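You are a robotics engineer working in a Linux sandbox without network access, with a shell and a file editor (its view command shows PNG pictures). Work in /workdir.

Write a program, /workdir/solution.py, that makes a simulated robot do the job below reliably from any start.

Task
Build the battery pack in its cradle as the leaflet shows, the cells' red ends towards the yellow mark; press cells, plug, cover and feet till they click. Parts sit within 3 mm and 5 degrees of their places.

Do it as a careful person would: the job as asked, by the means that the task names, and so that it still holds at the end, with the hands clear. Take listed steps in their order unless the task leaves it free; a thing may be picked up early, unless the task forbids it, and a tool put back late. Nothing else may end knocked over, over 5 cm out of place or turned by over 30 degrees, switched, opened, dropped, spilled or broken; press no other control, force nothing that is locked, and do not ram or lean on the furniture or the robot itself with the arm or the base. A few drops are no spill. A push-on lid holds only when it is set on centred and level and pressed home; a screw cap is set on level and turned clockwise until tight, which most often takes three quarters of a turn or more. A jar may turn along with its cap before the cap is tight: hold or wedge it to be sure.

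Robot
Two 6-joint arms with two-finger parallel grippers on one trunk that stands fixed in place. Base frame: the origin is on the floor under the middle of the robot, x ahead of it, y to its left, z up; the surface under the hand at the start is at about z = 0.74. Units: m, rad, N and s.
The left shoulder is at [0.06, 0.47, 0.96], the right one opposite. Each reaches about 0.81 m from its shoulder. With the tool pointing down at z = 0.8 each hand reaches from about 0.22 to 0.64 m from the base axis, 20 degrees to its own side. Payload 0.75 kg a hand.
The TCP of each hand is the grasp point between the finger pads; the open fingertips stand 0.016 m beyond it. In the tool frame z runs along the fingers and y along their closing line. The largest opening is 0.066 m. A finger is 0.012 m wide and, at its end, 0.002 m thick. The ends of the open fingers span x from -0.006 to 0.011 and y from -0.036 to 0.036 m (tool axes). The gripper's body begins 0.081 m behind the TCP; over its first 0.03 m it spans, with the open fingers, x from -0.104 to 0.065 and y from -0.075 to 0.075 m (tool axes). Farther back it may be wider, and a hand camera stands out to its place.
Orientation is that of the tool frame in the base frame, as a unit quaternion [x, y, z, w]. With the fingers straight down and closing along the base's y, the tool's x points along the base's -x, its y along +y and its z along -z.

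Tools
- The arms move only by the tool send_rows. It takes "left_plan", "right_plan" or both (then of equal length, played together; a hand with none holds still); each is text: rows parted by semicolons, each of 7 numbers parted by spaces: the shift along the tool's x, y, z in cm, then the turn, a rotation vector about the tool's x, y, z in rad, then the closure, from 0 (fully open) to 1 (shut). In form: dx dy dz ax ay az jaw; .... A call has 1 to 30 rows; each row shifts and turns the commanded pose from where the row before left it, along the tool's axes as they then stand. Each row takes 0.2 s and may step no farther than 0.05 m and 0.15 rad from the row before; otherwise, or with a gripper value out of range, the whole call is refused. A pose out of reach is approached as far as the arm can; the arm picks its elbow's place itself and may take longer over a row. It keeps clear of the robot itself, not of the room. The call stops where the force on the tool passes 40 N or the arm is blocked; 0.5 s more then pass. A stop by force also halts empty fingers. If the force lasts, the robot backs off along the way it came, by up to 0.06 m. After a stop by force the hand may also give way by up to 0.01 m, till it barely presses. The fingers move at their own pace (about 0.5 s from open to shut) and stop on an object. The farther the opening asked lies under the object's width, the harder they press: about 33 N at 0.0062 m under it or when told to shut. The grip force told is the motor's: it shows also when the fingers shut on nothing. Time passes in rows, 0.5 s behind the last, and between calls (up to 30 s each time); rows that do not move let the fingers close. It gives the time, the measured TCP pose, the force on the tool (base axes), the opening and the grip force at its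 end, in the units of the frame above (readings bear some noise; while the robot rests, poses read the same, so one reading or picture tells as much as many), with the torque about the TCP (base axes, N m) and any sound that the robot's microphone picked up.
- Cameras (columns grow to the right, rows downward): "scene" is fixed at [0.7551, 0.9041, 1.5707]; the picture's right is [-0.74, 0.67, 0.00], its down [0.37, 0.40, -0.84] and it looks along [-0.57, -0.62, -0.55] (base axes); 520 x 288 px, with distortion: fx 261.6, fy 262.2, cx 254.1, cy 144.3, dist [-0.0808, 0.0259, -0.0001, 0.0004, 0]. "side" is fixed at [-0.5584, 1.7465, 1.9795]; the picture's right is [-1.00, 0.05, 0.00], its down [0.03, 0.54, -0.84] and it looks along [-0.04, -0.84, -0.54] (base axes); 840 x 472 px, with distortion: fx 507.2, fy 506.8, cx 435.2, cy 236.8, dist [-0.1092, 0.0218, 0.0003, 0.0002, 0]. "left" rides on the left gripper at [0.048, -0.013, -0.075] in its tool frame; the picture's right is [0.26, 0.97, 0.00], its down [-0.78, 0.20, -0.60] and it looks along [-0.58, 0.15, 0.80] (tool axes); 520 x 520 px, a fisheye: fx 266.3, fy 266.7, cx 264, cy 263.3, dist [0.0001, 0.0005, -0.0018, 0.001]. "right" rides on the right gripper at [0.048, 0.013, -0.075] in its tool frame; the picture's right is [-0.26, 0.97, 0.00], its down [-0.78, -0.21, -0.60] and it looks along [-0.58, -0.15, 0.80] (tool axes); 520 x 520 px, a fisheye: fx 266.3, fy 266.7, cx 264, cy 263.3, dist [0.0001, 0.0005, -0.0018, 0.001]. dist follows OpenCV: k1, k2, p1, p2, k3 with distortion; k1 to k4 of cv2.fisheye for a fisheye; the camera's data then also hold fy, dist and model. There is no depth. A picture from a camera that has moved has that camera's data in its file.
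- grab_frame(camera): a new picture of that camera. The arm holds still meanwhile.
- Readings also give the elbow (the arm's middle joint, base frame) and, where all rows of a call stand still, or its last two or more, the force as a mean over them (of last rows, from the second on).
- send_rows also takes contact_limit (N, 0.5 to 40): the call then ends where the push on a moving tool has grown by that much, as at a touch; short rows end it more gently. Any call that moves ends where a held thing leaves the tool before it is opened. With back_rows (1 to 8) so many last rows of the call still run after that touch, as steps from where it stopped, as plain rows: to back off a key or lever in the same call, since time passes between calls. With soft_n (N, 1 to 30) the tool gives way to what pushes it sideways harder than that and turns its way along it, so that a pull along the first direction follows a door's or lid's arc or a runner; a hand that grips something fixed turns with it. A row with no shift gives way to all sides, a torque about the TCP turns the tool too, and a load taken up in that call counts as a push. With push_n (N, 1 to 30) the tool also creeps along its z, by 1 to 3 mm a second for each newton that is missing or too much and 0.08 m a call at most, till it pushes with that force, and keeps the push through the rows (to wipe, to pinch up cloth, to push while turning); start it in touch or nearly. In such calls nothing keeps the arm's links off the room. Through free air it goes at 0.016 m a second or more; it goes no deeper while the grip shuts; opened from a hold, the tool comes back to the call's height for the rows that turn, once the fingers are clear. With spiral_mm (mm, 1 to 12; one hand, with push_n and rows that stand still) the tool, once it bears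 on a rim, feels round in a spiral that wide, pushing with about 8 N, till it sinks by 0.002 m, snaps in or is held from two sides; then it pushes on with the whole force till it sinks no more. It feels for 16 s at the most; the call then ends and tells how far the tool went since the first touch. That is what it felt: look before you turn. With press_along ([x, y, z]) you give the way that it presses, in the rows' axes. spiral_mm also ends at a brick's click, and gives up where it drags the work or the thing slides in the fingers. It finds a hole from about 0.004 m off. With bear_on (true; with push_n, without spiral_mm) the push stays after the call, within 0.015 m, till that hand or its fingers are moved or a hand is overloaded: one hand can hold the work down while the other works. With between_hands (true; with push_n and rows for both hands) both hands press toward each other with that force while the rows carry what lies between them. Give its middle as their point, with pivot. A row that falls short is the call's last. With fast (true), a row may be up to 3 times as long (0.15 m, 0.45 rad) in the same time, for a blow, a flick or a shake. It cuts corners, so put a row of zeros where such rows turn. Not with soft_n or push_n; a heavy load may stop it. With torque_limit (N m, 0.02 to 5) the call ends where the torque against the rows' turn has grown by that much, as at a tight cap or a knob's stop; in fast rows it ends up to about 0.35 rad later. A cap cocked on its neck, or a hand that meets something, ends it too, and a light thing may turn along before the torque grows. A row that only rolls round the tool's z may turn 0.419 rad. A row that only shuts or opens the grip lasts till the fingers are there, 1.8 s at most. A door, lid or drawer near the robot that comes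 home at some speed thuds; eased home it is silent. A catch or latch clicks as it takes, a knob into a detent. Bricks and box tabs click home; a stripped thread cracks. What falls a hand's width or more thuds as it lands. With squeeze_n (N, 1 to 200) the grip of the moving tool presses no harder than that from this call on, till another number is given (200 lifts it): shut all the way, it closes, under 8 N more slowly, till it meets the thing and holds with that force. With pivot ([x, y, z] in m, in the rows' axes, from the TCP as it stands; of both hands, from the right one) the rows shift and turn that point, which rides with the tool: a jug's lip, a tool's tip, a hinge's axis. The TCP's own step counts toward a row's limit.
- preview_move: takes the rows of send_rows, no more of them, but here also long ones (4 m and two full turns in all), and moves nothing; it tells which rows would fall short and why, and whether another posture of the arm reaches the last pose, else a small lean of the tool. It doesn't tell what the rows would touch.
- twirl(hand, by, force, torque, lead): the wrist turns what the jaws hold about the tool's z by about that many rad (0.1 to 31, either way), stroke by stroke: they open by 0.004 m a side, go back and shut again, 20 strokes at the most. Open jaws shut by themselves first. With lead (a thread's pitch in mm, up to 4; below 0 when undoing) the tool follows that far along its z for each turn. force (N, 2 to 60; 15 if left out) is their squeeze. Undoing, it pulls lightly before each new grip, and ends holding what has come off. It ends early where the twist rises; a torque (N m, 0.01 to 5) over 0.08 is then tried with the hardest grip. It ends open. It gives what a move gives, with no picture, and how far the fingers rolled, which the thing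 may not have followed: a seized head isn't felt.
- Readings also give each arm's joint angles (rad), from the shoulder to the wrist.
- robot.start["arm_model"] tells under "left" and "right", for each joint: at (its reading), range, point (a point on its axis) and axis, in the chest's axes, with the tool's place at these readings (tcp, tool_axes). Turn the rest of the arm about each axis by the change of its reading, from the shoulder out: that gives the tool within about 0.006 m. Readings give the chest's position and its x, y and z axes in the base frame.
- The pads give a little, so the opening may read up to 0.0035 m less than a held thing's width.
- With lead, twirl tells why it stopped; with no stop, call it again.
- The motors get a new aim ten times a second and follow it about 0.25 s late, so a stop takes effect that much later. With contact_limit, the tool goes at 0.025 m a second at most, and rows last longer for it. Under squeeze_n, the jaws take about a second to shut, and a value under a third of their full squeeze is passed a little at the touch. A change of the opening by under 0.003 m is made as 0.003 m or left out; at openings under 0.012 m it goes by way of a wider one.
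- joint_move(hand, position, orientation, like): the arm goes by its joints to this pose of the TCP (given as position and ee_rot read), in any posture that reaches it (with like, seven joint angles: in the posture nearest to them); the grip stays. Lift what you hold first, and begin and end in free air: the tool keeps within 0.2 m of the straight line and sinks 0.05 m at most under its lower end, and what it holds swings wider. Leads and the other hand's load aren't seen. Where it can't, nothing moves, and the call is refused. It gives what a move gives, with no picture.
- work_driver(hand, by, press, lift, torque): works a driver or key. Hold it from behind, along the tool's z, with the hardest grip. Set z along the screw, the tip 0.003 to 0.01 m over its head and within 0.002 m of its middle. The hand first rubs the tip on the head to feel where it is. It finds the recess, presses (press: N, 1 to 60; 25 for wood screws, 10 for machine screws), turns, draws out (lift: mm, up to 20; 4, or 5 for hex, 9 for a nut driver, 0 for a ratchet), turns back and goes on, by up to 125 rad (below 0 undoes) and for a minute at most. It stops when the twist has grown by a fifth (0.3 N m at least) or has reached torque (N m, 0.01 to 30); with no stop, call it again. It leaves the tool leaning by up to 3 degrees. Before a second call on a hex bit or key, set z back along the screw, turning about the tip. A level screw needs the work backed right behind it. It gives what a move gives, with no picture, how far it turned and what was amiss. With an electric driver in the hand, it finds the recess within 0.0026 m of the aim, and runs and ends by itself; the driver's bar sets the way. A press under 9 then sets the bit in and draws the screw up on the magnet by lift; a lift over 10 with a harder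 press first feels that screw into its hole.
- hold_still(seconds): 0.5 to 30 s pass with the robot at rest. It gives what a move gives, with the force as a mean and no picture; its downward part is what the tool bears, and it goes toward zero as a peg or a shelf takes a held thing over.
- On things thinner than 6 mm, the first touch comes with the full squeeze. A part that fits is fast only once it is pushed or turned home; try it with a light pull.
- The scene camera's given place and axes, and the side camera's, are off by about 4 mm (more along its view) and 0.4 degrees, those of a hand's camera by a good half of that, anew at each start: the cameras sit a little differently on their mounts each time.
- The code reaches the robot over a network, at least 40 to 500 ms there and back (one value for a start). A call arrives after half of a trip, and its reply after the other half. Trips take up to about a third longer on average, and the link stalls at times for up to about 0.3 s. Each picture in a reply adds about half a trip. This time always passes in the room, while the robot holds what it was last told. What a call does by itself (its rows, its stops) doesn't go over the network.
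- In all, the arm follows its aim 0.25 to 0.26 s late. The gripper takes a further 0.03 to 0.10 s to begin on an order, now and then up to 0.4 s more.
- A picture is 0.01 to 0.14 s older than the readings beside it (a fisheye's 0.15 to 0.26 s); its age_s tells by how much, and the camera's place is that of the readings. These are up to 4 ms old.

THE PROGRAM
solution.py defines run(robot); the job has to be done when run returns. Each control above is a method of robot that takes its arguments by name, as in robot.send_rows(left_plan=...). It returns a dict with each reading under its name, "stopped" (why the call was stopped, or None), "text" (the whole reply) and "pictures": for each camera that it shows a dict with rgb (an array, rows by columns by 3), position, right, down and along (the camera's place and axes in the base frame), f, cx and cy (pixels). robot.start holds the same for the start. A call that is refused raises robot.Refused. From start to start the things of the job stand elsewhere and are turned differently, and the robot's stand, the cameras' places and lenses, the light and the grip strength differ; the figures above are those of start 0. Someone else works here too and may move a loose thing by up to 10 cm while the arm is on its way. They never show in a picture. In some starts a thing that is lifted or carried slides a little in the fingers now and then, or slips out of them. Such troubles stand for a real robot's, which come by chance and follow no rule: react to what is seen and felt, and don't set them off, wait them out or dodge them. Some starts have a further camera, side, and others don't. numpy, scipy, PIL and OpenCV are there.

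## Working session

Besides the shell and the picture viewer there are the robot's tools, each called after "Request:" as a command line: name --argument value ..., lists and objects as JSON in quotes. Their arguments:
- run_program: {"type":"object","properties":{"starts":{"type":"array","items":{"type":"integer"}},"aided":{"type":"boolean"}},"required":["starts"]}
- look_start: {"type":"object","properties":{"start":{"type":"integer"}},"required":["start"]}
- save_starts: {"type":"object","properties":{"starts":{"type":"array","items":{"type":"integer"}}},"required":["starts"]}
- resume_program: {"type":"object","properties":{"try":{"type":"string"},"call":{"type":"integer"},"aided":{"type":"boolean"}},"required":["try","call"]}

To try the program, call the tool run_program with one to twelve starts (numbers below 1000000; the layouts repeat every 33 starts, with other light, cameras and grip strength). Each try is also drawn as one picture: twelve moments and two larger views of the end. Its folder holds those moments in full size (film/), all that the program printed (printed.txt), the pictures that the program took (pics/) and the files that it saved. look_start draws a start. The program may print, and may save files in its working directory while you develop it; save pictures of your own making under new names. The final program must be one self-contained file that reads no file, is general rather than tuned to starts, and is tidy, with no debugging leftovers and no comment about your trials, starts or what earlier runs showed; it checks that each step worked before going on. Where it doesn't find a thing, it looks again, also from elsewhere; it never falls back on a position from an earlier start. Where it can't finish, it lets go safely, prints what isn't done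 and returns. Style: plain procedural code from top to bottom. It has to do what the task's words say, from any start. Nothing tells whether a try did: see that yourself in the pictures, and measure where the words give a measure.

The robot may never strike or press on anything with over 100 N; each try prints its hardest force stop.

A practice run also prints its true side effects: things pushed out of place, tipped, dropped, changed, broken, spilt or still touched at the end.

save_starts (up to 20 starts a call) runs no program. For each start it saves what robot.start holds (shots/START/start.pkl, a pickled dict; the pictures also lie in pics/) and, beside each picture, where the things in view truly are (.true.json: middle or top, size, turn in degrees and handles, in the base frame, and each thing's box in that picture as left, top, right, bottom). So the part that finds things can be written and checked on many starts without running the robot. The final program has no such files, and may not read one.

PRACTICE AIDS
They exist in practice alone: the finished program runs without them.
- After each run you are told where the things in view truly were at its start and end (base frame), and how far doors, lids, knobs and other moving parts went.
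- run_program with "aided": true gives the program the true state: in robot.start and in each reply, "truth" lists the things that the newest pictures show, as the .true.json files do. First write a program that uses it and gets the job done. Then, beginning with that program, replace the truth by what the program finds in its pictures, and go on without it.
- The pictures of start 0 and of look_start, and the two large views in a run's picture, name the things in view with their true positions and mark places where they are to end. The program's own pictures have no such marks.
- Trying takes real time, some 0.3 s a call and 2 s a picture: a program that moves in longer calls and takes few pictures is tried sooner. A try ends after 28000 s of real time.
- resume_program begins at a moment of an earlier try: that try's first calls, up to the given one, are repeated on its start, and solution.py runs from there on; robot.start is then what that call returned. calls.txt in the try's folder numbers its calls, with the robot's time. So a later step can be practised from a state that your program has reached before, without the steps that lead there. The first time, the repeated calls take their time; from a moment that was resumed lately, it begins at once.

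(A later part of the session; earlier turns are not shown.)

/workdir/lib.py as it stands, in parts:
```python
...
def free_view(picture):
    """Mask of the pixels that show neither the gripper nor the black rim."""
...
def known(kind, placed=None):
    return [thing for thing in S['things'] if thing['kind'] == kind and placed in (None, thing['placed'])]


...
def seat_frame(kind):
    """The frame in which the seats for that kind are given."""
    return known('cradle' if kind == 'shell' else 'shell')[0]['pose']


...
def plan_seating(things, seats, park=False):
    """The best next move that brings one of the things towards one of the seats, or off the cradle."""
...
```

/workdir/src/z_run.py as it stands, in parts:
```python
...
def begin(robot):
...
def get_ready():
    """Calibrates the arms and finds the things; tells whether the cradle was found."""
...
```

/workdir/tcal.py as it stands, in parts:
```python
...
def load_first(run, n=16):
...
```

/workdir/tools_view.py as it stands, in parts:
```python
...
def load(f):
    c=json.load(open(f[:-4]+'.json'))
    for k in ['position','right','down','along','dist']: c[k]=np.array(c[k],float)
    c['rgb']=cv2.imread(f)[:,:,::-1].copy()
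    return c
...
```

```bash
cd /workdir && cat src/e_find.py
```

```text
# ---------------------------------------------------------------- finding things

# How each kind looks from above: the height of that view, then weighted patches (mm) of the colour layers.
PATTERNS = {
    'cradle': (6, [*((name, 1, (-135, 135, -38, 38)) for name in ('cream', 'green', 'red', 'yellow')),
                   ('cream', -0.3, (-135, 135, 46, 54)), ('cream', -0.3, (-135, 135, -54, -46)),
                   ('cream', -0.15, (143, 151, -38, 38)), ('cream', -0.15, (-151, -143, -38, 38))]),
    'holder': (4, [('blue', 1, (-120, 120, -44, 44))]),
    'shell': (5, [*((name, 0.7, (-108, 106, -27, 27)) for name in ('dark', 'green', 'red')), ('yellow', 0.3, (112, 126, -25, 25)),
                  ('dark', -0.15, (-110, 110, 34, 42)), ('dark', -0.15, (-110, 110, -42, -34))]),
    'cover': (10, [('dark', 1, (-108, 108, -27, 27)), ('dark', -0.2, (-110, 110, 38, 46)), ('dark', -0.2, (-110, 110, -46, -38)),
                   *((name, weight, (x, x + 12, -27, 27)) for name, weight in (('dark', -0.15), ('yellow', -0.5)) for x in (114, -126))]),
    'cell': (10, [('green', 0.55, (-30, 19, -6, 6)), ('red', 0.45, (23, 31, -6, 6))]),
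    'plug': (15, [('cream', 0.8, (-8, 8, -18, 18)), ('gold', 0.5, (-8, 8, -18, 18)), ('cream', -0.25, (-26, -18, -20, 20)),
                  ('cream', -0.25, (18, 26, -20, 20)), ('cream', -0.25, (-10, 10, 28, 36)), ('cream', -0.25, (-10, 10, -36, -28))]),
    'foot': (12, [('level', 4, (-10, 10, -5, 5)), ('level', -1.2, (-12, 12, 8, 11)), ('level', -1.2, (-12, 12, -11, -8)),
                  ('level', -0.8, (13, 16, -7, 7)), ('level', -0.8, (-16, -13, -7, 7)), ('plain', 1, (-10, 10, -5, 5)),
                  ('strange', -4, (-35, 35, -30, 30))]),
}
GRID = 2 * MM
BENCH_MIDDLE, BENCH_HALF = (0.5, -0.1), (0.32, 0.6)


def paint(image, places, points, value):
    """Fills the hull of the points in an image that lies on the grid of places."""
    step = places[0, 1, 0] - places[0, 0, 0]
    hull = cv2.convexHull(np.int32(np.round((points[:, :2] - places[0, 0, :2]) / step * 16)))
    cv2.fillConvexPoly(image, hull, value, cv2.LINE_8, 4)


def candidates(pictures, kind, middle, half, taken, count, level=TABLE):
    """The best places for a thing of that kind, apart from the things taken: (score, pose) each."""
    height, patches = PATTERNS[kind]
    places = plane(middle, half, level + height * MM, GRID)
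    names = sorted({name for name, _, _ in patches})
    maps, seen = evidence(pictures, places, names, taken)
    stack = np.dstack([maps[name] for name in names])
    size = int(max(np.hypot(max(np.abs(box[:2])), max(np.abs(box[2:]))) for _, _, box in patches) * MM / GRID) + 1
    stack = cv2.copyMakeBorder(stack, size, size, size, size, cv2.BORDER_CONSTANT)
    u, v = np.meshgrid(*[np.arange(-size, size + 1) * GRID / MM] * 2)
    best, angles = np.full(seen.shape, -9.0), np.zeros(seen.shape)
    for angle in np.arange(0, 360 if kind in ('shell', 'cell') else 180, 4 if size > 25 else 7.5) * DEG:
        x, y = u * np.cos(angle) + v * np.sin(angle), v * np.cos(angle) - u * np.sin(angle)
        kernel = np.zeros(u.shape + (len(names),), np.float32)
        for name, weight, (x0, x1, y0, y1) in patches:
            inside = np.clip(np.minimum.reduce([x - x0, x1 - x, y - y0, y1 - y]) * MM / GRID + 0.5, 0, 1)
            kernel[..., names.index(name)] += weight * inside / inside.sum()
        score = cv2.matchTemplate(stack, kernel, cv2.TM_CCORR)
        angles[score > best] = angle
        best = np.maximum(best, score)
    found = []
    for _ in range(count):
        at = np.unravel_index(best.argmax(), best.shape)
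        X = lying(*places[at][:2], level, angles[at])
        found.append((best[at], X))
        paint(best, places, apply(X, corners(np.add(SOLIDS[kind][0], [-5, 5] * 3))), -9)
    return found


def best_views(pictures, point, count):
    """The pictures that show the point from nearest."""
    views = [picture for picture in pictures
             if sample(picture['free'], pixels(picture, apply(inv(eye(picture)), point[None])))[0] > 0.99]
    return sorted(views, key=lambda picture: np.linalg.norm(eye(picture)[:3, 3] - point))[:count]


def upright(X):
    """A cell's pose, rolled so that its y is level."""
    y = unit(np.cross([0, 0, 1], X[:3, 0]))
    return pose(np.stack([X[:3, 0], y, np.cross(X[:3, 0], y)], 1), X[:3, 3])


def refit(pictures, kind, start, across, height, lean, boxes, radii=(7, 5, 3, 2, 2)):
    """Fits a thing that rests near start; the numbers are how far off that may be."""
    up = np.abs(start[2, :3]) > 0.7
    spread = np.r_[np.where(up, height, across), np.where(up, 12 * across, lean)]
    if kind == 'cell':
        spread[3] = 1e-5
    result = fit(pictures, SHAPES[kind], start, spread, boxes, radii, 1.2 if kind == 'foot' else 3.0)
    if kind == 'cell':
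        result['pose'] = upright(result['pose'])
    return result


def refit_askew(pictures, kind, start, boxes):
    """Fits a thing that may lie higher than start, and lean either way along its length."""
    lean = 0.25 if kind == 'cell' else 0.07
    results = [refit(pictures, kind, shift(z=height) @ start @ pose(ry(turn)), 0.004, 0.005, 0.2, boxes, (9, 7, 5, 3, 2, 2))
               for height, turn in ((0, 0), (0.006, 0), (0.003, lean), (0.003, -lean))]
    return max(results, key=lambda result: result['count'])


def clearly_better(usual, other):
    return other if other['count'] > 1.15 * usual['count'] + 3 else usual


def comb_score(picture, X):
    """How well the stripes that the picture shows lie where a plug at X has its comb."""
    score = 0.0
    y = np.linspace(-18.8, 18.8, 48, endpoint=False)
    lines = [(8 * s, z, s, 0) for s in (1, -1) for z in (-7, -5, 0, 3, 6)] + [(x, 10 * s, 0, s) for s in (1, -1) for x in (-6, -3, 4, 6)]
    viewer = apply(inv(X), eye(picture)[:3, 3])
    for x, z, *normal in lines:
        at = pixels(picture, apply(inv(eye(picture)) @ X, np.c_[0 * y + x, y, 0 * y + z] * MM))
        if unit(viewer - [x * MM, 0, z * MM])[::2] @ normal > 0.3 and sample(picture['free'], at).min() > 0.99:
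            blue = sample(picture['smooth'], at)[:, 2]
            stripes = abs(np.mean((blue - blue.mean()) * np.exp(2j * np.pi * y / 4.7))) / (blue.mean() + 10)
            score += (stripes - 0.008) * (1 if x > 3 and z > -2 else -1)
    return score


def plug_pose(pictures, X, boxes):
    """Fits the plug, whose length lies along X's y, and tells from its comb which side is up."""
    options = []
    for turn, height in ((0, 10), (-90, 8)):
        start = lying(*X[:2, 3], X[2, 3] + height * MM, yaw_of(X)) @ pose(ry(turn * DEG))
        results = [refit([picture], 'plug', start, 0.004, 0.0012, 0.03, boxes) for picture in pictures]
        best = max(results, key=lambda result: result['count'])
        for flip in (np.eye(3), rx(np.pi), ry(np.pi), rz(np.pi)):
            score = sum(comb_score(picture, result['pose'] @ pose(flip)) + 0.25 * result['share'] for picture, result in zip(pictures, results))
            options.append(dict(best, pose=best['pose'] @ pose(flip), score=score))
    return max(options, key=lambda option: option['score'])


def find_board(pictures):
    """Finds the board in the clips along either edge of the holder, or else in the shell, once it has been there."""
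    starts = [holder['pose'] @ shift(0, 0.039 * side, 0.004) for holder in known('holder') for side in (1, -1)]
    results = [refit(best_views(pictures, X[:3, 3], 3), 'board', X, 0.003, 0.001, 0.02, others()) for X in starts]
    add_things('board', [(result['share'], result['pose']) for result in results if result['share'] > 0.4])
    for shell in known('shell') if missing('board') and 'board' in S['let go at'] else ():
        X = shell['pose'] @ BOARD_SEAT
        result = refit_askew(best_views(pictures, X[:3, 3], 4), 'board', X, others())
        add_things('board', [(1, result['pose'])] if result['share'] > 0.55 else [])


def foot_score(pictures, X):
    """Near 1 if X has an even top of about the bench's grey, a little pinker, and dark sides."""
    features = []
    for picture in pictures:
        at = lambda points: pixels(picture, apply(inv(eye(picture)) @ X, points))
        colour = lambda points: np.log(sample(picture['smooth'], at(points)) + 4).reshape(-1, 3)
        top = colour(plane((0, 0), (0.009, 0.0045), 0.012, 1.5 * MM))
        ring = np.array([[0.028 * np.cos(a), 0.025 * np.sin(a), 0] for a in np.linspace(0, 2 * np.pi, 40)])
        bare = sample(layers(picture)['plain'] * picture['free'], at(ring)) > 0.5
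        r, g, b = top.mean(0) - np.median(colour(ring)[bare] if bare.sum() > 3 else top, 0)
        viewer = apply(inv(X), eye(picture)[:3, 3])
        sides = [colour(np.array([side])).mean() - top.mean() for side in MM * np.array([(12, 0, 6), (-12, 0, 6), (0, 7, 6), (0, -7, 6)])
                 if (viewer - side)[:2] @ unit(side[:2]) > 0.25 * viewer[2]]
        features.append([((r + b) / 2 - g - 0.011) / 0.01, (r - b - 0.006) / 0.022, (g + 0.05) / 0.09,
                         max(top.mean(1).std() - 0.025, 0) / 0.015, max(max(sides, default=-0.45) + 0.45, 0) / 0.15])
    return 1 - np.square(np.median(features, 0)).sum() / 10


LEAST_SCORE = {'cradle': 0.45, 'holder': 0.6, 'shell': 0.75, 'cover': 0.7, 'cell': 0.62, 'plug': 0.6, 'foot': 1.0}
MAY_LIE_HIGH = ('shell', 'cover', 'cell')
COUNT = {'holder': 1, 'shell': 1, 'cover': 1, 'cell': 6, 'board': 1, 'plug': 1, 'foot': 2}


def known(kind, placed=None):
    return [thing for thing in S['things'] if thing['kind'] == kind and placed in (None, thing['placed'])]


def missing(kind):
    return COUNT[kind] - len(known(kind))


def follow_shell():
    """Puts the things that sit in the shell where the shell is."""
    for shell in known('shell'):
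        for thing in S['things']:
            if 'seat' in thing and thing is not shell:
                thing['pose'] = shell['pose'] @ thing['seat']


def seat_frame(kind):
    """The frame in which the seats for that kind are given."""
    return known('cradle' if kind == 'shell' else 'shell')[0]['pose']


def mark_placed(thing, seat):
    thing.update(seat=seat, placed=True, pose=seat_frame(thing['kind']) @ seat)
    follow_shell()


def add_things(kind, results):
    """Takes the best of the fits, each a (score, pose), for the things that are missing."""
    for _, X in sorted(results, key=lambda result: -result[0]):
        if missing(kind) and all(np.linalg.norm((X - one['pose'])[:3, 3]) > 0.012 for one in known(kind)):
            S['things'].append({'kind': kind, 'pose': X, 'placed': False})


def find_on_bench(pictures, kind, middle, half):
    """Finds the things of that kind that lie on the bench, or not much higher."""
    flat = ('cradle', 'holder', 'shell', 'cover')
    taken = [thing for thing in S['things'] if thing['kind'] not in flat or kind in ('plug', 'foot') or
             kind != 'cell' and thing['kind'] in flat[2:]]
    taken = [thing for thing in taken if kind != 'shell' or 'seat' not in thing]
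    results = []
    for score, X in candidates(pictures, kind, middle, half, taken, missing(kind) + 2 + 28 * (kind == 'foot')):
        views = best_views(pictures, X[:3, 3], 3)
        if score < LEAST_SCORE[kind] or not views:
            continue
        if kind == 'plug':
            result = plug_pose(views, X, others())
        elif kind == 'cell':
            result = refit(views, kind, X @ shift(z=0.011), 0.004, 0.004, 0.12, others())
        else:
            result = refit(views, kind, X, 0.005, 0.0012, 0.01, others(), (9, 7, 5, 3, 2, 2) if kind in flat else (4, 3, 2, 2))
        if kind in MAY_LIE_HIGH and result['share'] < 0.75:
            result = clearly_better(result, refit_askew(views, kind, result['pose'], others()))
        if kind == 'foot':
            score = foot_score(best_views(pictures, X[:3, 3], 4), result['pose'])
        if result['share'] > (0.3 if kind == 'foot' else 0.4) and score > 0.5:
            results.append((score + 0.2 * result['share'], result['pose']))
    add_things(kind, results)


def find_on_top(pictures, kind, middle, half):
    """Finds the things of that kind that have come to lie on top of others."""
    taken = [dict(thing, kind='red end') for thing in known('cell')] if kind == 'cell' else known('shell', False) + known('cover')
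    results = []
    for level in TABLE + np.arange(8, 33, 8) * MM:
        for score, X in candidates(pictures, kind, middle, half, taken, 4 if kind == 'cell' else 1, level):
            views = best_views(pictures, X[:3, 3], 4)
            if score > LEAST_SCORE[kind] and views:
                result = refit_askew(views, kind, X @ shift(z=0.009 * (kind == 'cell')), others())
                if result['share'] > 0.55 and result['count'] > 40:
                    results.append((result['count'] * result['share'], result['pose']))
    add_things(kind, results)


def find(pictures, kind, middle, half):
    """Adds to the known things those of that kind that are missing and show in this part of the bench."""
    if kind == 'board':
        find_board(pictures)
    elif missing(kind):
        find_on_bench(pictures, kind, middle, half)
    if missing(kind) and kind in MAY_LIE_HIGH:
        find_on_top(pictures, kind, middle, half)
    follow_shell()


# ---------------------------------------------------------------- the room on the bench

MAP = plane((0.55, -0.05), (0.4, 0.7), TABLE, MM)
COARSE = MAP[::10, ::10]
TRUNK = (0.18, 0.91)  # the robot's own trunk reaches to this x, up to this z


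def open_view(picture):
    """Mask of the pixels that show bench, floor or a known thing."""
    level = cv2.GaussianBlur(np.log(picture['smooth'].mean(2) + 4), (0, 0), 1.0)
    even = np.hypot(cv2.Sobel(level, -1, 1, 0), cv2.Sobel(level, -1, 0, 1)) < 0.11
    plain = np.uint8((layers(picture)['plain'] > 0.5) & even & (picture['free'] > 0))
    labels = cv2.connectedComponents(cv2.erode(plain, np.ones((3, 3), np.uint8)), connectivity=4)[1].astype(np.float32)
    near = np.round(pixels(picture, apply(inv(eye(picture)), plane((0.42, -0.08), (0.14, 0.45), TABLE, 0.01)))).astype(int)
    near = labels[near[..., 1].clip(0, len(labels) - 1), near[..., 0].clip(0, labels.shape[1] - 1)]
    names, counts = np.unique(near[near > 0], return_counts=True)
    bench = cv2.dilate(np.uint8(np.isin(labels, names[counts > 8])), np.ones((7, 7), np.uint8))
    floor = cv2.morphologyEx(np.uint8(layers(picture)['floor'] > 0.3), cv2.MORPH_OPEN, np.ones((13, 13), np.uint8))
    return cv2.morphologyEx(bench | floor | covered(picture, S['things'], 10), cv2.MORPH_CLOSE, np.ones((5, 5), np.uint8)) * picture['free']


def map_strangers(pictures):
    """How high things that are not part of the job may stand, and where the bench is bare."""
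    levels = np.arange(0, 0.27, 0.015)
    points = COARSE[None] + (levels[:, None] * [0, 0, 1])[:, None, None]
    clear, seen = np.zeros(points.shape[:3], bool), np.zeros(COARSE.shape[:2], bool)
    for picture in pictures:
        at = pixels(picture, apply(inv(eye(picture)), points))
        clear |= sample(open_view(picture), at) > 0.5
        seen |= sample(picture['free'], at[0]) > 0.99
    heights = (np.cumprod(~clear, 0).sum(0) * 0.015 * seen * (COARSE[..., 0] > 0.27)).astype(np.float32)
    depth = cv2.distanceTransform(np.uint8((heights > 0) | ~seen & (COARSE[..., 0] > 0.42)), cv2.DIST_L2, 3) * 0.01
    wide = cv2.dilate(np.uint8(depth > 0.075), cv2.getStructuringElement(cv2.MORPH_ELLIPSE, (21, 21)))
    heights = np.minimum(heights, np.where(wide, 0.015 + 1.8 * depth, 0.135))  # wide things are leaflets, which lean back
    heights = cv2.dilate(heights, np.ones((3, 3), np.uint8))
    maps, shown = evidence(pictures, COARSE, ['plain'], S['things'])
    bare = seen & (heights == 0) & ((maps['plain'] > 0.5) | ~shown | clear[0] & (COARSE[..., 0] > 0.42))
    full = lambda image: np.repeat(np.repeat(np.pad(image, 1, 'edge'), 10, 0), 10, 1)[15:, 15:][:MAP.shape[0], :MAP.shape[1]]
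    S['strangers'], S['bare'] = full(heights), full(bare)


# The shell in the cradle: flat, or with a side or an end up on the stops.
SHELL_TILTS = ([np.eye(4)] + [shift(0, -0.027 * s) @ pose(rx(6 * s * DEG)) @ shift(0, 0.029 * s) for s in (1, -1)]
               + [shift(-0.11 * e) @ pose(ry(-1.6 * e * DEG)) @ shift(0.11 * e) for e in (1, -1)])


def check_shell(pictures, shell):
    """Checks from several sides whether the shell lies flat in the cradle; if it is not there at all, it is forgotten."""
    mark_placed(shell, SHELL_SEAT)
    X, spread = shell['pose'], [0.002, 0.002, 0.002, 0.05, 0.015, 0.012]
    views, boxes = best_views(pictures, X[:3, 3], 5), others(*known('cradle'))
    results = [fit(views, shell_shape, X @ tilt, spread, boxes, (6, 4, 3, 2, 2)) for tilt in SHELL_TILTS]
    best = max(results, key=lambda result: result['count'])
    if best['share'] < 0.5:
        S['things'] = [thing for thing in S['things'] if thing is not shell]
    elif raised('shell', inv(X) @ best['pose']) > 0.004:
        shell.update(pose=best['pose'], placed=False, checked=True)
        follow_shell()


def survey(pictures):
    """Finds all loose things anew, the shell too if it has come out of the cradle."""
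    S['things'], S['doubt'] = [thing for thing in S['things'] if thing['placed'] or 'seat' in thing], False
    for shell in known('shell'):
        check_shell(pictures, shell)
    for kind in COUNT:
        find(pictures, kind, BENCH_MIDDLE, BENCH_HALF)
    map_strangers(pictures)


def height_map(*but):
    """How high everything stands over the bench, but for the things given and what they hold."""
    heights = np.where(MAP[..., 0] < TRUNK[0] - 0.012, np.float32(TRUNK[1] - TABLE - 0.015), S['strangers'])
    but += tuple(thing for thing in S['things'] if 'seat' in thing and any(one and one['kind'] == 'shell' for one in but))
    boxes = [apply(thing['pose'], corners(box)) for thing in S['things'] if not any(thing is one for one in but)
             for box in SOLIDS[thing['kind']]]
    own = np.zeros_like(heights)
    for points in sorted(boxes, key=lambda points: points[:, 2].max()):
        paint(own, MAP, points, points[:, 2].max() - TABLE)
    return np.maximum(heights, own)
```

```bash
cd /workdir && cat > tsmoke.py <<'E'
"""./py tsmoke.py run : begin + find_cradle + survey + first plans on recorded pictures"""
from tcal import *
import types
run=sys.argv[1]
d,P=load_first(run)
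start=pickle.load(open('shots/0/start.pkl','rb'))
class R: pass
r=R(); r.start=start
lib.anchor=lambda h:None
lib.begin(r)
for p in P: p['free']=free_view(p)
rest=P[8:]
lib.swoop=lambda *a:None
lib.overview=lambda:P[:8]
def look(hand):
    own=[i for i,p in enumerate(rest) if p['hand']==hand]
    return rest.pop(own[-2] if len(own)>1 else own[0]) if own else [p for p in P if p['hand']==hand][-1]
lib.look=look
print(lib.get_ready(), {k:len(lib.known(k)) for k in lib.COUNT}, time.process_time())
p=lib.plan_seating(lib.known('shell'),[lib.seat_frame('shell')@lib.SHELL_SEAT]); print(p['cost'],p['hand'])
E
./py tsmoke.py runs/030_start100; ./py tsmoke.py runs/030_start104
```

```text
True {'holder': 1, 'shell': 1, 'cover': 1, 'cell': 6, 'board': 1, 'plug': 1, 'foot': 2} 41.792282768
5.175581138520617 left
True {'holder': 1, 'shell': 1, 'cover': 1, 'cell': 6, 'board': 1, 'plug': 1, 'foot': 2} 43.249633494
10.444874959024178 left
```

Request:
run_program --starts '[123,124,125,126,127,128,129,130,131,144,145,146]'

```text
start 123: the program ran to its end; ended at 1023 s after 584 calls; force stops 0; side effects: none; picture: runs/034_start123/film.png
truly, at the start (base frame, m): battery shell middle [0.465, 0.177, 0.747], turned 5.0 degrees; protection board middle [0.429, -0.036, 0.753], turned -104.0 degrees; battery cell middle [0.357, -0.015, 0.753], turned 165.0 degrees; battery cell middle [0.403, 0.127, 0.749], turned -164.0 degrees; battery cell middle [0.612, 0.062, 0.749], turned 122.0 degrees; battery cell middle [0.522, 0.066, 0.755], turned -126.0 degrees; battery cell middle [0.516, -0.037, 0.755], turned 25.0 degrees; battery cell middle [0.626, -0.203, 0.749], turned -87.0 degrees; plug block middle [0.605, -0.284, 0.748], turned 60.0 degrees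; battery cover middle [0.487, -0.205, 0.75], turned 2.0 degrees; rubber foot middle [0.498, -0.34, 0.746], turned -157.0 degrees; rubber foot middle [0.481, -0.27, 0.746], turned -2.0 degrees; cell holder middle [0.391, -0.027, 0.745], turned -104.0 degrees; laptop drive middle [0.542, 0.375, 0.795], turned -125.0 degrees; drive holder middle [0.542, 0.375, 0.753], turned -125.0 degrees
truly, at the end (base frame, m): battery shell middle [0.542, -0.001, 0.753], turned -90.0 degrees; protection board middle [0.542, 0.008, 0.758], turned -90.0 degrees; battery cell middle [0.528, -0.062, 0.758], turned -90.0 degrees; battery cell middle [0.528, 0.078, 0.758], turned -90.0 degrees; battery cell middle [0.557, 0.078, 0.759], turned -90.0 degrees; battery cell middle [0.557, -0.061, 0.759], turned -90.0 degrees; battery cell middle [0.528, 0.008, 0.759], turned -89.0 degrees; plug block middle [0.543, -0.111, 0.759], turned -90.0 degrees; battery cover middle [0.542, 0.008, 0.763], turned -90.0 degrees; rubber foot middle [0.542, 0.086, 0.777], turned 90.0 degrees; rubber foot middle [0.542, -0.07, 0.777], turned 89.0 degrees; laptop drive middle [0.542, 0.375, 0.795], turned -125.0 degrees; dusty fan middle [0.497, -0.47, 0.746], turned -78.0 degrees; green network lead middle [0.516, 0.515, 0.743]; drive holder middle [0.542, 0.375, 0.753], turned -125.0 degrees; thumb nut middle [0.54, -0.598, 0.781], turned -90.0 degrees
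S1116112 anchor spiral S1116112 sh+ ce+ ce+ ce+ ce+ ce+ ce+ anchor spiral bo+ pl+ anchor spiral S1116112 co+ fo+ fo+ S1116112 clicks 10 cpu 110

start 124: the program ran to its end; ended at 804 s after 506 calls; force stops 0; side effects: none; picture: runs/034_start124/film.png
truly, at the start (base frame, m): battery shell middle [0.402, 0.174, 0.747], turned 173.0 degrees; protection board middle [0.381, -0.082, 0.753], turned -91.0 degrees; battery cell middle [0.461, -0.12, 0.755], turned 52.0 degrees; battery cell middle [0.249, 0.034, 0.749], turned -67.0 degrees; battery cell middle [0.424, 0.072, 0.752], turned 8.0 degrees; battery cell middle [0.438, 0.024, 0.753], turned -5.0 degrees; battery cell middle [0.579, -0.23, 0.749], turned -72.0 degrees; battery cell middle [0.562, -0.084, 0.749], turned -115.0 degrees; plug block middle [0.582, -0.396, 0.748], turned 57.0 degrees; battery cover middle [0.411, -0.272, 0.75], turned -2.0 degrees; rubber foot middle [0.365, -0.373, 0.746], turned -8.0 degrees; rubber foot middle [0.546, 0.05, 0.746], turned 99.0 degrees; cell holder middle [0.342, -0.082, 0.745], turned -91.0 degrees; laptop drive middle [0.492, 0.325, 0.795], turned -125.0 degrees; drive holder middle [0.492, 0.325, 0.753], turned -125.0 degrees; leaflet middle [0.72, -0.052, 0.873], turned -92.0 degrees
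truly, at the end (base frame, m): battery shell middle [0.492, -0.05, 0.753], turned -90.0 degrees; protection board middle [0.493, -0.041, 0.758], turned -90.0 degrees; battery cell middle [0.507, -0.111, 0.759], turned -89.0 degrees; battery cell middle [0.506, 0.029, 0.758], turned -90.0 degrees; battery cell middle [0.507, -0.041, 0.758], turned -90.0 degrees; battery cell middle [0.478, -0.041, 0.759], turned -89.0 degrees; battery cell middle [0.477, 0.029, 0.759], turned -90.0 degrees; plug block middle [0.493, -0.161, 0.759], turned -90.0 degrees; battery cover middle [0.492, -0.041, 0.763], turned -90.0 degrees; rubber foot middle [0.492, -0.119, 0.777], turned 91.0 degrees; rubber foot middle [0.492, 0.037, 0.777], turned 91.0 degrees; dusty fan middle [0.447, -0.52, 0.746], turned -78.0 degrees; green network lead middle [0.466, 0.465, 0.743]; laptop drive middle [0.492, 0.325, 0.795], turned -125.0 degrees; drive holder middle [0.492, 0.325, 0.753], turned -125.0 degrees; green plug middle [0.542, 0.419, 0.746], turned -90.0 degrees
S1116112 S1116112 sh+ ce+ ce+ ce+ anchor spiral ce+ ce+ ce+ bo+ pl+ co+ fo+ S1116112 fo+ S1116112 clicks 10 cpu 101

start 125: the program ran to its end; ended at 983 s after 583 calls; force stops 1, the hardest at 40 N; side effects: none; picture: runs/034_start125/film.png
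truly, at the start (base frame, m): battery shell middle [0.557, 0.259, 0.747], turned 101.0 degrees; protection board middle [0.392, 0.1, 0.753], turned -90.0 degrees; battery cell middle [0.315, 0.346, 0.749], turned 79.0 degrees; battery cell middle [0.423, 0.342, 0.749], turned -74.0 degrees; battery cell middle [0.341, -0.137, 0.749], turned -65.0 degrees; battery cell middle [0.35, 0.216, 0.753], turned 74.0 degrees; battery cell middle [0.509, -0.247, 0.749], turned 94.0 degrees; battery cell middle [0.279, 0.043, 0.749], turned -89.0 degrees; plug block middle [0.335, -0.228, 0.748], turned 93.0 degrees; battery cover middle [0.503, -0.078, 0.75], turned 180.0 degrees; rubber foot middle [0.393, -0.301, 0.746], turned 73.0 degrees; rubber foot middle [0.438, 0.111, 0.746], turned -33.0 degrees; cell holder middle [0.353, 0.1, 0.745], turned -90.0 degrees; laptop drive middle [0.492, 0.475, 0.795], turned -125.0 degrees; dusty fan middle [0.447, -0.37, 0.746], turned -78.0 degrees; drive holder middle [0.492, 0.475, 0.753], turned -125.0 degrees
truly, at the end (base frame, m): battery shell middle [0.493, 0.1, 0.753], turned -90.0 degrees; protection board middle [0.493, 0.109, 0.758], turned 90.0 degrees; battery cell middle [0.507, 0.179, 0.758], turned -91.0 degrees; battery cell middle [0.478, 0.109, 0.758], turned -90.0 degrees; battery cell middle [0.478, 0.179, 0.759], turned -90.0 degrees; battery cell middle [0.507, 0.109, 0.758], turned -91.0 degrees; battery cell middle [0.507, 0.039, 0.759], turned -90.0 degrees; plug block middle [0.493, -0.011, 0.759], turned -89.0 degrees; battery cover middle [0.493, 0.109, 0.763], turned -90.0 degrees; rubber foot middle [0.492, 0.031, 0.777], turned -90.0 degrees; rubber foot middle [0.493, 0.187, 0.777], turned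 90.0 degrees; laptop drive middle [0.492, 0.475, 0.795], turned -125.0 degrees; thumb nut middle [0.49, -0.498, 0.781], turned -90.0 degrees; dusty fan middle [0.447, -0.37, 0.746], turned -78.0 degrees; clamp bar middle [0.49, -0.528, 0.777], turned -90.0 degrees; drive holder middle [0.492, 0.475, 0.753], turned -125.0 degrees
S1116112 anchor spiral S1116112 sh+ slip S1116112 ce+ slip S1116112 ce+ ce+ ce+ ce+ ce+ bo+ anchor spiral pl+ anchor anchor spiral anchor spiral anchor spiral anchor spiral tips+ S1116112 co+ fo+ S1116112 S1116112 fo+ S1116112 clicks 10 cpu 108

start 126: the program ran to its end; ended at 938 s after 596 calls; force stops 10, the hardest at 48 N; side effects: none; picture: runs/034_start126/film.png
truly, at the start (base frame, m): battery shell middle [0.45, 0.314, 0.747], turned 155.0 degrees; protection board middle [0.442, 0.1, 0.753], turned -90.0 degrees; battery cell middle [0.512, 0.154, 0.755], turned -172.0 degrees; battery cell middle [0.388, -0.095, 0.749], turned -36.0 degrees; battery cell middle [0.507, 0.045, 0.755], turned -76.0 degrees; battery cell middle [0.305, 0.077, 0.749], turned -28.0 degrees; battery cell middle [0.626, 0.068, 0.749], turned -125.0 degrees; battery cell middle [0.49, -0.141, 0.749], turned -130.0 degrees; plug block middle [0.357, -0.126, 0.748], turned -105.0 degrees; battery cover middle [0.601, -0.15, 0.75], turned -109.0 degrees; rubber foot middle [0.486, -0.266, 0.746], turned -153.0 degrees; rubber foot middle [0.402, -0.205, 0.746], turned 31.0 degrees; cell holder middle [0.403, 0.1, 0.745], turned -90.0 degrees; laptop drive middle [0.542, 0.475, 0.795], turned -125.0 degrees; drive holder middle [0.542, 0.475, 0.753], turned -125.0 degrees
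truly, at the end (base frame, m): battery shell middle [0.542, 0.1, 0.753], turned -90.0 degrees; protection board middle [0.542, 0.108, 0.758], turned 90.0 degrees; battery cell middle [0.527, 0.109, 0.759], turned -91.0 degrees; battery cell middle [0.527, 0.039, 0.758], turned -90.0 degrees; battery cell middle [0.556, 0.109, 0.758], turned -90.0 degrees; battery cell middle [0.556, 0.039, 0.758], turned -91.0 degrees; battery cell middle [0.556, 0.179, 0.758], turned -90.0 degrees; battery cell middle [0.527, 0.179, 0.758], turned -91.0 degrees; plug block middle [0.542, -0.011, 0.759], turned -90.0 degrees; battery cover middle [0.542, 0.109, 0.763], turned -90.0 degrees; rubber foot middle [0.542, 0.187, 0.777], turned -90.0 degrees; rubber foot middle [0.542, 0.031, 0.777], turned -91.0 degrees; dusty fan middle [0.497, -0.37, 0.746], turned -78.0 degrees; laptop drive middle [0.542, 0.475, 0.795], turned -125.0 degrees; thumb nut middle [0.54, -0.498, 0.781], turned -90.0 degrees; clamp bar middle [0.54, -0.528, 0.777], turned -90.0 degrees
S1116112 S1116112 sh+ ce+ ce+ ce+ ce+ ce+ slip S1116112 ce+ bo+ anchor STOP STOP pl+ STOP STOP STOP STOP STOP STOP STOP STOP S1116112 tips+ co+ fo+ S1116112 fo+ S1116112 clicks 10 cpu 117

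start 127: the program ran to its end; ended at 801 s after 507 calls; force stops 0; side effects: none; picture: runs/034_start127/film.png
truly, at the start (base frame, m): battery shell middle [0.429, 0.29, 0.747], turned 1.0 degrees; protection board middle [0.38, 0.093, 0.753], turned -85.0 degrees; battery cell middle [0.322, 0.216, 0.752], turned -41.0 degrees; battery cell middle [0.456, 0.159, 0.755], turned -172.0 degrees; battery cell middle [0.485, 0.084, 0.755], turned -118.0 degrees; battery cell middle [0.617, -0.025, 0.749], turned -108.0 degrees; battery cell middle [0.589, 0.086, 0.749], turned 108.0 degrees; battery cell middle [0.544, 0.192, 0.753], turned -146.0 degrees; plug block middle [0.351, -0.206, 0.748], turned -3.0 degrees; battery cover middle [0.53, -0.163, 0.75], turned 124.0 degrees; rubber foot middle [0.35, -0.144, 0.746], turned 43.0 degrees; rubber foot middle [0.341, -0.075, 0.746], turned -24.0 degrees; laptop drive middle [0.492, 0.475, 0.795], turned -125.0 degrees; cell holder middle [0.341, 0.09, 0.745], turned -85.0 degrees; drive holder middle [0.492, 0.475, 0.753], turned -125.0 degrees; dusty fan middle [0.447, -0.37, 0.746], turned -78.0 degrees
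truly, at the end (base frame, m): battery shell middle [0.492, 0.101, 0.753], turned -90.0 degrees; protection board middle [0.492, 0.11, 0.758], turned 90.0 degrees; battery cell middle [0.507, 0.11, 0.758], turned -90.0 degrees; battery cell middle [0.507, 0.18, 0.758], turned -90.0 degrees; battery cell middle [0.477, 0.11, 0.758], turned -90.0 degrees; battery cell middle [0.478, 0.18, 0.758], turned -91.0 degrees; battery cell middle [0.477, 0.04, 0.758], turned -90.0 degrees; battery cell middle [0.506, 0.04, 0.759], turned -90.0 degrees; plug block middle [0.492, -0.01, 0.759], turned -90.0 degrees; battery cover middle [0.492, 0.11, 0.763], turned -90.0 degrees; rubber foot middle [0.492, 0.188, 0.777], turned 87.0 degrees; rubber foot middle [0.492, 0.032, 0.777], turned -90.0 degrees; laptop drive middle [0.492, 0.475, 0.795], turned -125.0 degrees; thumb nut middle [0.49, -0.498, 0.781], turned -90.0 degrees; dusty fan middle [0.447, -0.37, 0.746], turned -78.0 degrees; clamp bar middle [0.49, -0.528, 0.777], turned -90.0 degrees
S1116112 S1116112 sh+ ce+ ce+ ce+ ce+ ce+ ce+ bo+ pl+ tips+ co+ fo+ fo+ S1116112 clicks 10 cpu 98

start 128: the program ran to its end; ended at 892 s after 543 calls; force stops 0; side effects: none; picture: runs/034_start128/film.png
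truly, at the start (base frame, m): battery shell middle [0.476, 0.268, 0.747], turned -27.0 degrees; protection board middle [0.392, 0.05, 0.753], turned -90.0 degrees; battery cell middle [0.435, -0.058, 0.749], turned -104.0 degrees; battery cell middle [0.559, 0.097, 0.749], turned 118.0 degrees; battery cell middle [0.479, 0.103, 0.755], turned 100.0 degrees; battery cell middle [0.325, 0.072, 0.755], turned -143.0 degrees; battery cell middle [0.426, -0.329, 0.749], turned 140.0 degrees; battery cell middle [0.326, -0.134, 0.749], turned -167.0 degrees; plug block middle [0.563, -0.009, 0.748], turned -48.0 degrees; battery cover middle [0.467, -0.165, 0.75], turned -13.0 degrees; rubber foot middle [0.669, -0.25, 0.746], turned 59.0 degrees; rubber foot middle [0.429, -0.25, 0.746], turned -157.0 degrees; cell holder middle [0.353, 0.05, 0.745], turned -90.0 degrees; laptop drive middle [0.492, 0.425, 0.795], turned -125.0 degrees; dusty fan middle [0.447, -0.42, 0.746], turned -78.0 degrees; drive holder middle [0.492, 0.425, 0.753], turned -125.0 degrees
truly, at the end (base frame, m): battery shell middle [0.492, 0.051, 0.753], turned -90.0 degrees; protection board middle [0.493, 0.06, 0.758], turned -90.0 degrees; battery cell middle [0.507, 0.06, 0.758], turned -90.0 degrees; battery cell middle [0.478, 0.13, 0.758], turned -90.0 degrees; battery cell middle [0.507, 0.13, 0.758], turned -91.0 degrees; battery cell middle [0.478, 0.06, 0.758], turned -90.0 degrees; battery cell middle [0.507, -0.01, 0.759], turned -90.0 degrees; battery cell middle [0.478, -0.01, 0.758], turned -90.0 degrees; plug block middle [0.492, -0.06, 0.759], turned -90.0 degrees; battery cover middle [0.492, 0.06, 0.763], turned 90.0 degrees; rubber foot middle [0.493, 0.138, 0.777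], turned -90.0 degrees; rubber foot middle [0.492, -0.018, 0.777], turned 90.0 degrees; laptop drive middle [0.492, 0.425, 0.795], turned -125.0 degrees; dusty fan middle [0.447, -0.42, 0.746], turned -78.0 degrees; thumb nut middle [0.49, -0.548, 0.781], turned -90.0 degrees; drive holder middle [0.492, 0.425, 0.753], turned -125.0 degrees
S1116112 slip S1116112 sh- S1116112 sh+ ce+ ce+ ce+ ce+ ce+ ce+ bo+ pl+ anchor spiral anchor spiral S1116112 co+ fo+ anchor spiral fo+ S1116112 clicks 10 cpu 110

start 129: the program ran to its end; ended at 748 s after 465 calls; force stops 0; side effects: none; picture: runs/034_start129/film.png
truly, at the start (base frame, m): battery shell middle [0.498, 0.171, 0.747], turned -8.0 degrees; protection board middle [0.439, -0.045, 0.753], turned -89.0 degrees; battery cell middle [0.621, 0.1, 0.749], turned -48.0 degrees; battery cell middle [0.426, -0.169, 0.753], turned -99.0 degrees; battery cell middle [0.529, -0.027, 0.755], turned 134.0 degrees; battery cell middle [0.473, -0.139, 0.749], turned 86.0 degrees; battery cell middle [0.394, -0.066, 0.753], turned -131.0 degrees; battery cell middle [0.709, -0.3, 0.749], turned 109.0 degrees; plug block middle [0.496, -0.323, 0.748], turned 105.0 degrees; battery cover middle [0.505, -0.261, 0.75], turned 1.0 degrees; rubber foot middle [0.607, -0.199, 0.746], turned -121.0 degrees; cell holder middle [0.4, -0.045, 0.745], turned -89.0 degrees; laptop drive middle [0.542, 0.325, 0.795], turned -125.0 degrees; drive holder middle [0.542, 0.325, 0.753], turned -125.0 degrees
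truly, at the end (base frame, m): battery shell middle [0.542, -0.05, 0.753], turned -90.0 degrees; protection board middle [0.542, -0.041, 0.758], turned -90.0 degrees; battery cell middle [0.528, 0.029, 0.758], turned -90.0 degrees; battery cell middle [0.528, -0.111, 0.758], turned -90.0 degrees; battery cell middle [0.556, -0.111, 0.759], turned -90.0 degrees; battery cell middle [0.557, -0.041, 0.758], turned -90.0 degrees; battery cell middle [0.557, 0.029, 0.758], turned -90.0 degrees; battery cell middle [0.527, -0.041, 0.759], turned -90.0 degrees; plug block middle [0.542, -0.161, 0.759], turned -90.0 degrees; battery cover middle [0.542, -0.041, 0.763], turned 90.0 degrees; rubber foot middle [0.542, -0.119, 0.777], turned -90.0 degrees; rubber foot middle [0.542, 0.037, 0.777], turned -91.0 degrees; dusty fan middle [0.497, -0.52, 0.746], turned -78.0 degrees; green network lead middle [0.516, 0.465, 0.743]; laptop drive middle [0.542, 0.325, 0.795], turned -125.0 degrees; drive holder middle [0.542, 0.325, 0.753], turned -125.0 degrees
S1116112 S1116112 sh+ ce+ ce+ ce+ ce+ ce+ ce+ bo+ pl+ co+ fo+ fo+ S1116112 clicks 10 cpu 84

start 130: the program ran to its end; ended at 801 s after 479 calls; force stops 0; side effects: none; picture: runs/034_start130/film.png
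truly, at the start (base frame, m): battery shell middle [0.423, 0.125, 0.747], turned -8.0 degrees; protection board middle [0.314, -0.125, 0.753], turned -83.0 degrees; battery cell middle [0.531, -0.065, 0.749], turned -77.0 degrees; battery cell middle [0.443, -0.162, 0.755], turned -150.0 degrees; battery cell middle [0.42, -0.046, 0.755], turned 150.0 degrees; battery cell middle [0.397, 0.085, 0.749], turned 2.0 degrees; battery cell middle [0.544, -0.183, 0.749], turned 136.0 degrees; battery cell middle [0.35, -0.46, 0.749], turned 134.0 degrees; plug block middle [0.279, -0.305, 0.748], turned 17.0 degrees; battery cover middle [0.425, -0.331, 0.75], turned 5.0 degrees; rubber foot middle [0.373, -0.232, 0.746], turned -59.0 degrees; rubber foot middle [0.54, -0.397, 0.746], turned -30.0 degrees; cell holder middle [0.275, -0.13, 0.745], turned -83.0 degrees; laptop drive middle [0.442, 0.275, 0.795], turned -125.0 degrees; drive holder middle [0.442, 0.275, 0.753], turned -125.0 degrees; leaflet middle [0.714, -0.102, 0.873], turned -82.0 degrees
truly, at the end (base frame, m): battery shell middle [0.442, -0.1, 0.753], turned -90.0 degrees; protection board middle [0.442, -0.09, 0.758], turned 90.0 degrees; battery cell middle [0.456, -0.021, 0.758], turned -90.0 degrees; battery cell middle [0.427, -0.021, 0.758], turned -90.0 degrees; battery cell middle [0.456, -0.161, 0.758], turned -90.0 degrees; battery cell middle [0.427, -0.091, 0.758], turned -89.0 degrees; plug block middle [0.441, -0.21, 0.759], turned -90.0 degrees; battery cover middle [0.442, -0.091, 0.763], turned -90.0 degrees; rubber foot middle [0.442, -0.169, 0.777], turned 90.0 degrees; rubber foot middle [0.442, -0.013, 0.777], turned 90.0 degrees; green network lead middle [0.416, 0.415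, 0.743]; dusty fan middle [0.397, -0.57, 0.746], turned -78.0 degrees; laptop drive middle [0.442, 0.275, 0.795], turned -125.0 degrees; green plug middle [0.492, 0.461, 0.746], turned -90.0 degrees; green plug middle [0.492, 0.369, 0.746], turned -90.0 degrees; drive holder middle [0.442, 0.275, 0.753], turned -125.0 degrees
S1116112 S1116112 sh+ ce+ ce+ ce+ ce+ ce+ ce+ bo+ pl+ anchor spiral S1116112 co+ S1116112 fo+ anchor spiral fo+ S1116112 clicks 10 cpu 95

start 131: the program ran to its end; ended at 851 s after 522 calls; force stops 0; side effects: none; picture: runs/034_start131/film.png
truly, at the start (base frame, m): battery shell middle [0.448, 0.13, 0.747], turned -179.0 degrees; protection board middle [0.369, -0.06, 0.753], turned -83.0 degrees; battery cell middle [0.31, -0.017, 0.753], turned 118.0 degrees; battery cell middle [0.473, -0.184, 0.755], turned -16.0 degrees; battery cell middle [0.524, 0.034, 0.755], turned 26.0 degrees; battery cell middle [0.581, -0.056, 0.749], turned 67.0 degrees; battery cell middle [0.398, -0.014, 0.749], turned 118.0 degrees; battery cell middle [0.551, -0.274, 0.749], turned -169.0 degrees; plug block middle [0.308, -0.459, 0.748], turned -155.0 degrees; battery cover middle [0.407, -0.347, 0.75], turned 71.0 degrees; rubber foot middle [0.42, -0.117, 0.746], turned -79.0 degrees; rubber foot middle [0.558, -0.386, 0.746], turned -109.0 degrees; cell holder middle [0.33, -0.064, 0.745], turned -83.0 degrees; laptop drive middle [0.492, 0.325, 0.795], turned -125.0 degrees; drive holder middle [0.492, 0.325, 0.753], turned -125.0 degrees; leaflet middle [0.714, -0.123, 0.873], turned -89.0 degrees
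truly, at the end (base frame, m): battery shell middle [0.493, -0.05, 0.753], turned -90.0 degrees; protection board middle [0.492, -0.041, 0.758], turned -90.0 degrees; battery cell middle [0.507, -0.111, 0.758], turned -90.0 degrees; battery cell middle [0.507, -0.041, 0.758], turned -90.0 degrees; battery cell middle [0.507, 0.029, 0.758], turned -90.0 degrees; battery cell middle [0.478, 0.029, 0.759], turned -91.0 degrees; battery cell middle [0.478, -0.111, 0.759], turned -89.0 degrees; battery cell middle [0.478, -0.041, 0.759], turned -90.0 degrees; plug block middle [0.493, -0.161, 0.759], turned -90.0 degrees; battery cover middle [0.493, -0.041, 0.763], turned -90.0 degrees; rubber foot middle [0.493, 0.037, 0.777], turned -90.0 degrees; rubber foot middle [0.492, -0.119, 0.777], turned 90.0 degrees; dusty fan middle [0.447, -0.52, 0.746], turned -78.0 degrees; green network lead middle [0.466, 0.465, 0.743]; laptop drive middle [0.492, 0.325, 0.795], turned -125.0 degrees; drive holder middle [0.492, 0.325, 0.753], turned -125.0 degrees
S1116112 S1116112 sh+ ce+ ce+ ce+ ce+ ce+ S1116112 ce+ bo+ pl+ co+ S1116112 fo+ fo+ S1116112 clicks 10 cpu 103

start 144: the program ran to its end; ended at 984 s after 607 calls; force stops 2, the hardest at 40 N; side effects: none; picture: runs/034_start144/film.png
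truly, at the start (base frame, m): battery shell middle [0.398, 0.204, 0.747], turned 9.0 degrees; protection board middle [0.352, -0.016, 0.753], turned -97.0 degrees; battery cell middle [0.517, -0.012, 0.749], turned -165.0 degrees; battery cell middle [0.314, 0.113, 0.753], turned 52.0 degrees; battery cell middle [0.291, -0.109, 0.753], turned -131.0 degrees; battery cell middle [0.512, -0.075, 0.752], turned -12.0 degrees; battery cell middle [0.541, 0.036, 0.749], turned -111.0 degrees; battery cell middle [0.393, -0.003, 0.749], turned 90.0 degrees; plug block middle [0.536, -0.163, 0.748], turned 31.0 degrees; battery cover middle [0.388, -0.232, 0.75], turned 16.0 degrees; rubber foot middle [0.313, -0.362, 0.746], turned -55.0 degrees; rubber foot middle [0.44, -0.327, 0.746], turned -166.0 degrees; cell holder middle [0.313, -0.011, 0.745], turned -97.0 degrees; laptop drive middle [0.442, 0.375, 0.795], turned -125.0 degrees; leaflet middle [0.693, -0.046, 0.873], turned -85.0 degrees; drive holder middle [0.442, 0.375, 0.753], turned -125.0 degrees
truly, at the end (base frame, m): battery shell middle [0.443, 0.0, 0.753], turned -90.0 degrees; protection board middle [0.443, 0.009, 0.758], turned -90.0 degrees; battery cell middle [0.428, 0.009, 0.758], turned -89.0 degrees; battery cell middle [0.457, 0.009, 0.758], turned -90.0 degrees; battery cell middle [0.428, -0.061, 0.759], turned -90.0 degrees; battery cell middle [0.457, -0.061, 0.758], turned -89.0 degrees; battery cell middle [0.428, 0.079, 0.758], turned -90.0 degrees; battery cell middle [0.457, 0.079, 0.758], turned -90.0 degrees; plug block middle [0.443, -0.11, 0.759], turned -90.0 degrees; battery cover middle [0.443, 0.009, 0.763], turned -90.0 degrees; rubber foot middle [0.443, -0.069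, 0.777], turned 90.0 degrees; rubber foot middle [0.443, 0.087, 0.777], turned 90.0 degrees; laptop drive middle [0.442, 0.375, 0.795], turned -125.0 degrees; dusty fan middle [0.397, -0.47, 0.746], turned -78.0 degrees; green network lead middle [0.416, 0.515, 0.743]; drive holder middle [0.442, 0.375, 0.753], turned -125.0 degrees
S1116112 S1116112 sh+ ce+ ce+ ce+ ce+ ce+ ce+ bo+ tips+ pl+ anchor spiral co+ S1116112out fo+ anchor spiral S1116112out sh- anchor spiral S1116112 sh+ fo+ S1116112 clicks 10 cpu 108

start 145: the program ran to its end; ended at 896 s after 544 calls; force stops 0; side effects: none; picture: runs/034_start145/film.png
truly, at the start (base frame, m): battery shell middle [0.511, 0.192, 0.747], turned -169.0 degrees; protection board middle [0.427, -0.054, 0.753], turned -88.0 degrees; battery cell middle [0.63, 0.035, 0.749], turned -118.0 degrees; battery cell middle [0.449, 0.101, 0.749], turned 173.0 degrees; battery cell middle [0.497, -0.134, 0.754], turned -157.0 degrees; battery cell middle [0.562, -0.136, 0.755], turned 87.0 degrees; battery cell middle [0.422, -0.342, 0.749], turned -100.0 degrees; battery cell middle [0.561, -0.04, 0.755], turned -139.0 degrees; plug block middle [0.342, -0.431, 0.748], turned -101.0 degrees; battery cover middle [0.57, -0.287, 0.75], turned 9.0 degrees; rubber foot middle [0.614, -0.197, 0.746], turned 173.0 degrees; rubber foot middle [0.546, -0.362, 0.746], turned 102.0 degrees; cell holder middle [0.388, -0.055, 0.745], turned -88.0 degrees; laptop drive middle [0.542, 0.325, 0.795], turned -125.0 degrees; drive holder middle [0.542, 0.325, 0.753], turned -125.0 degrees
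truly, at the end (base frame, m): battery shell middle [0.543, -0.049, 0.753], turned -90.0 degrees; protection board middle [0.543, -0.041, 0.758], turned -90.0 degrees; battery cell middle [0.557, 0.03, 0.758], turned -89.0 degrees; battery cell middle [0.528, 0.03, 0.759], turned -90.0 degrees; battery cell middle [0.528, -0.04, 0.758], turned -90.0 degrees; battery cell middle [0.528, -0.11, 0.758], turned -89.0 degrees; battery cell middle [0.557, -0.04, 0.759], turned -90.0 degrees; battery cell middle [0.557, -0.11, 0.759], turned -89.0 degrees; plug block middle [0.542, -0.16, 0.759], turned -90.0 degrees; battery cover middle [0.543, -0.04, 0.763], turned 90.0 degrees; rubber foot middle [0.543, 0.038, 0.777], turned 92.0 degrees; rubber foot middle [0.542, -0.118, 0.777], turned -90.0 degrees; dusty fan middle [0.497, -0.52, 0.746], turned -78.0 degrees; green network lead middle [0.515, 0.465, 0.743]; laptop drive middle [0.542, 0.325, 0.795], turned -125.0 degrees; drive holder middle [0.542, 0.325, 0.753], turned -125.0 degrees
S1116112 S1116112 sh+ ce+ ce+ S1116112 ce+ ce+ ce+ ce+ bo+ pl+ tips+ co+ fo+ fo+ S1116112 clicks 10 cpu 111

start 146: the program ran to its end; ended at 986 s after 541 calls; force stops 0; side effects: none; picture: runs/034_start146/film.png
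truly, at the start (base frame, m): battery shell middle [0.464, 0.21, 0.747], turned -166.0 degrees; protection board middle [0.38, -0.026, 0.753], turned -95.0 degrees; battery cell middle [0.538, -0.047, 0.754], turned -31.0 degrees; battery cell middle [0.448, -0.033, 0.754], turned 3.0 degrees; battery cell middle [0.577, 0.09, 0.749], turned 92.0 degrees; battery cell middle [0.455, -0.192, 0.749], turned -74.0 degrees; battery cell middle [0.431, -0.116, 0.752], turned 145.0 degrees; battery cell middle [0.294, -0.148, 0.752], turned 119.0 degrees; plug block middle [0.358, -0.369, 0.748], turned 124.0 degrees; battery cover middle [0.643, -0.29, 0.75], turned -91.0 degrees; rubber foot middle [0.398, -0.264, 0.746], turned 92.0 degrees; rubber foot middle [0.56, -0.118, 0.746], turned 35.0 degrees; cell holder middle [0.342, -0.022, 0.745], turned -95.0 degrees; laptop drive middle [0.492, 0.375, 0.795], turned -125.0 degrees; leaflet middle [0.717, 0.072, 0.873], turned -87.0 degrees; drive holder middle [0.492, 0.375, 0.753], turned -125.0 degrees
truly, at the end (base frame, m): battery shell middle [0.491, -0.001, 0.753], turned -90.0 degrees; protection board middle [0.491, 0.009, 0.758], turned -90.0 degrees; battery cell middle [0.506, -0.061, 0.758], turned -90.0 degrees; battery cell middle [0.506, 0.009, 0.758], turned -90.0 degrees; battery cell middle [0.506, 0.079, 0.758], turned -90.0 degrees; battery cell middle [0.477, 0.008, 0.758], turned -90.0 degrees; battery cell middle [0.477, 0.078, 0.759], turned -89.0 degrees; battery cell middle [0.477, -0.062, 0.758], turned -90.0 degrees; plug block middle [0.491, -0.111, 0.759], turned -90.0 degrees; battery cover middle [0.491, 0.008, 0.763], turned -90.0 degrees; rubber foot middle [0.491, -0.069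, 0.777], turned -90.0 degrees; rubber foot middle [0.491, 0.087, 0.777], turned 91.0 degrees; laptop drive middle [0.492, 0.375, 0.795], turned -125.0 degrees; dusty fan middle [0.447, -0.47, 0.746], turned -78.0 degrees; green network lead middle [0.466, 0.515, 0.743]; drive holder middle [0.492, 0.375, 0.753], turned -125.0 degrees
S1116112 S1116112 sh+ ce+ ce+ ce+ ce+ ce+ ce+ bo+ anchor spiral pl+ co+ anchor spiral S1116112 fo+ fo+ S1116112 clicks 10 cpu 111
```

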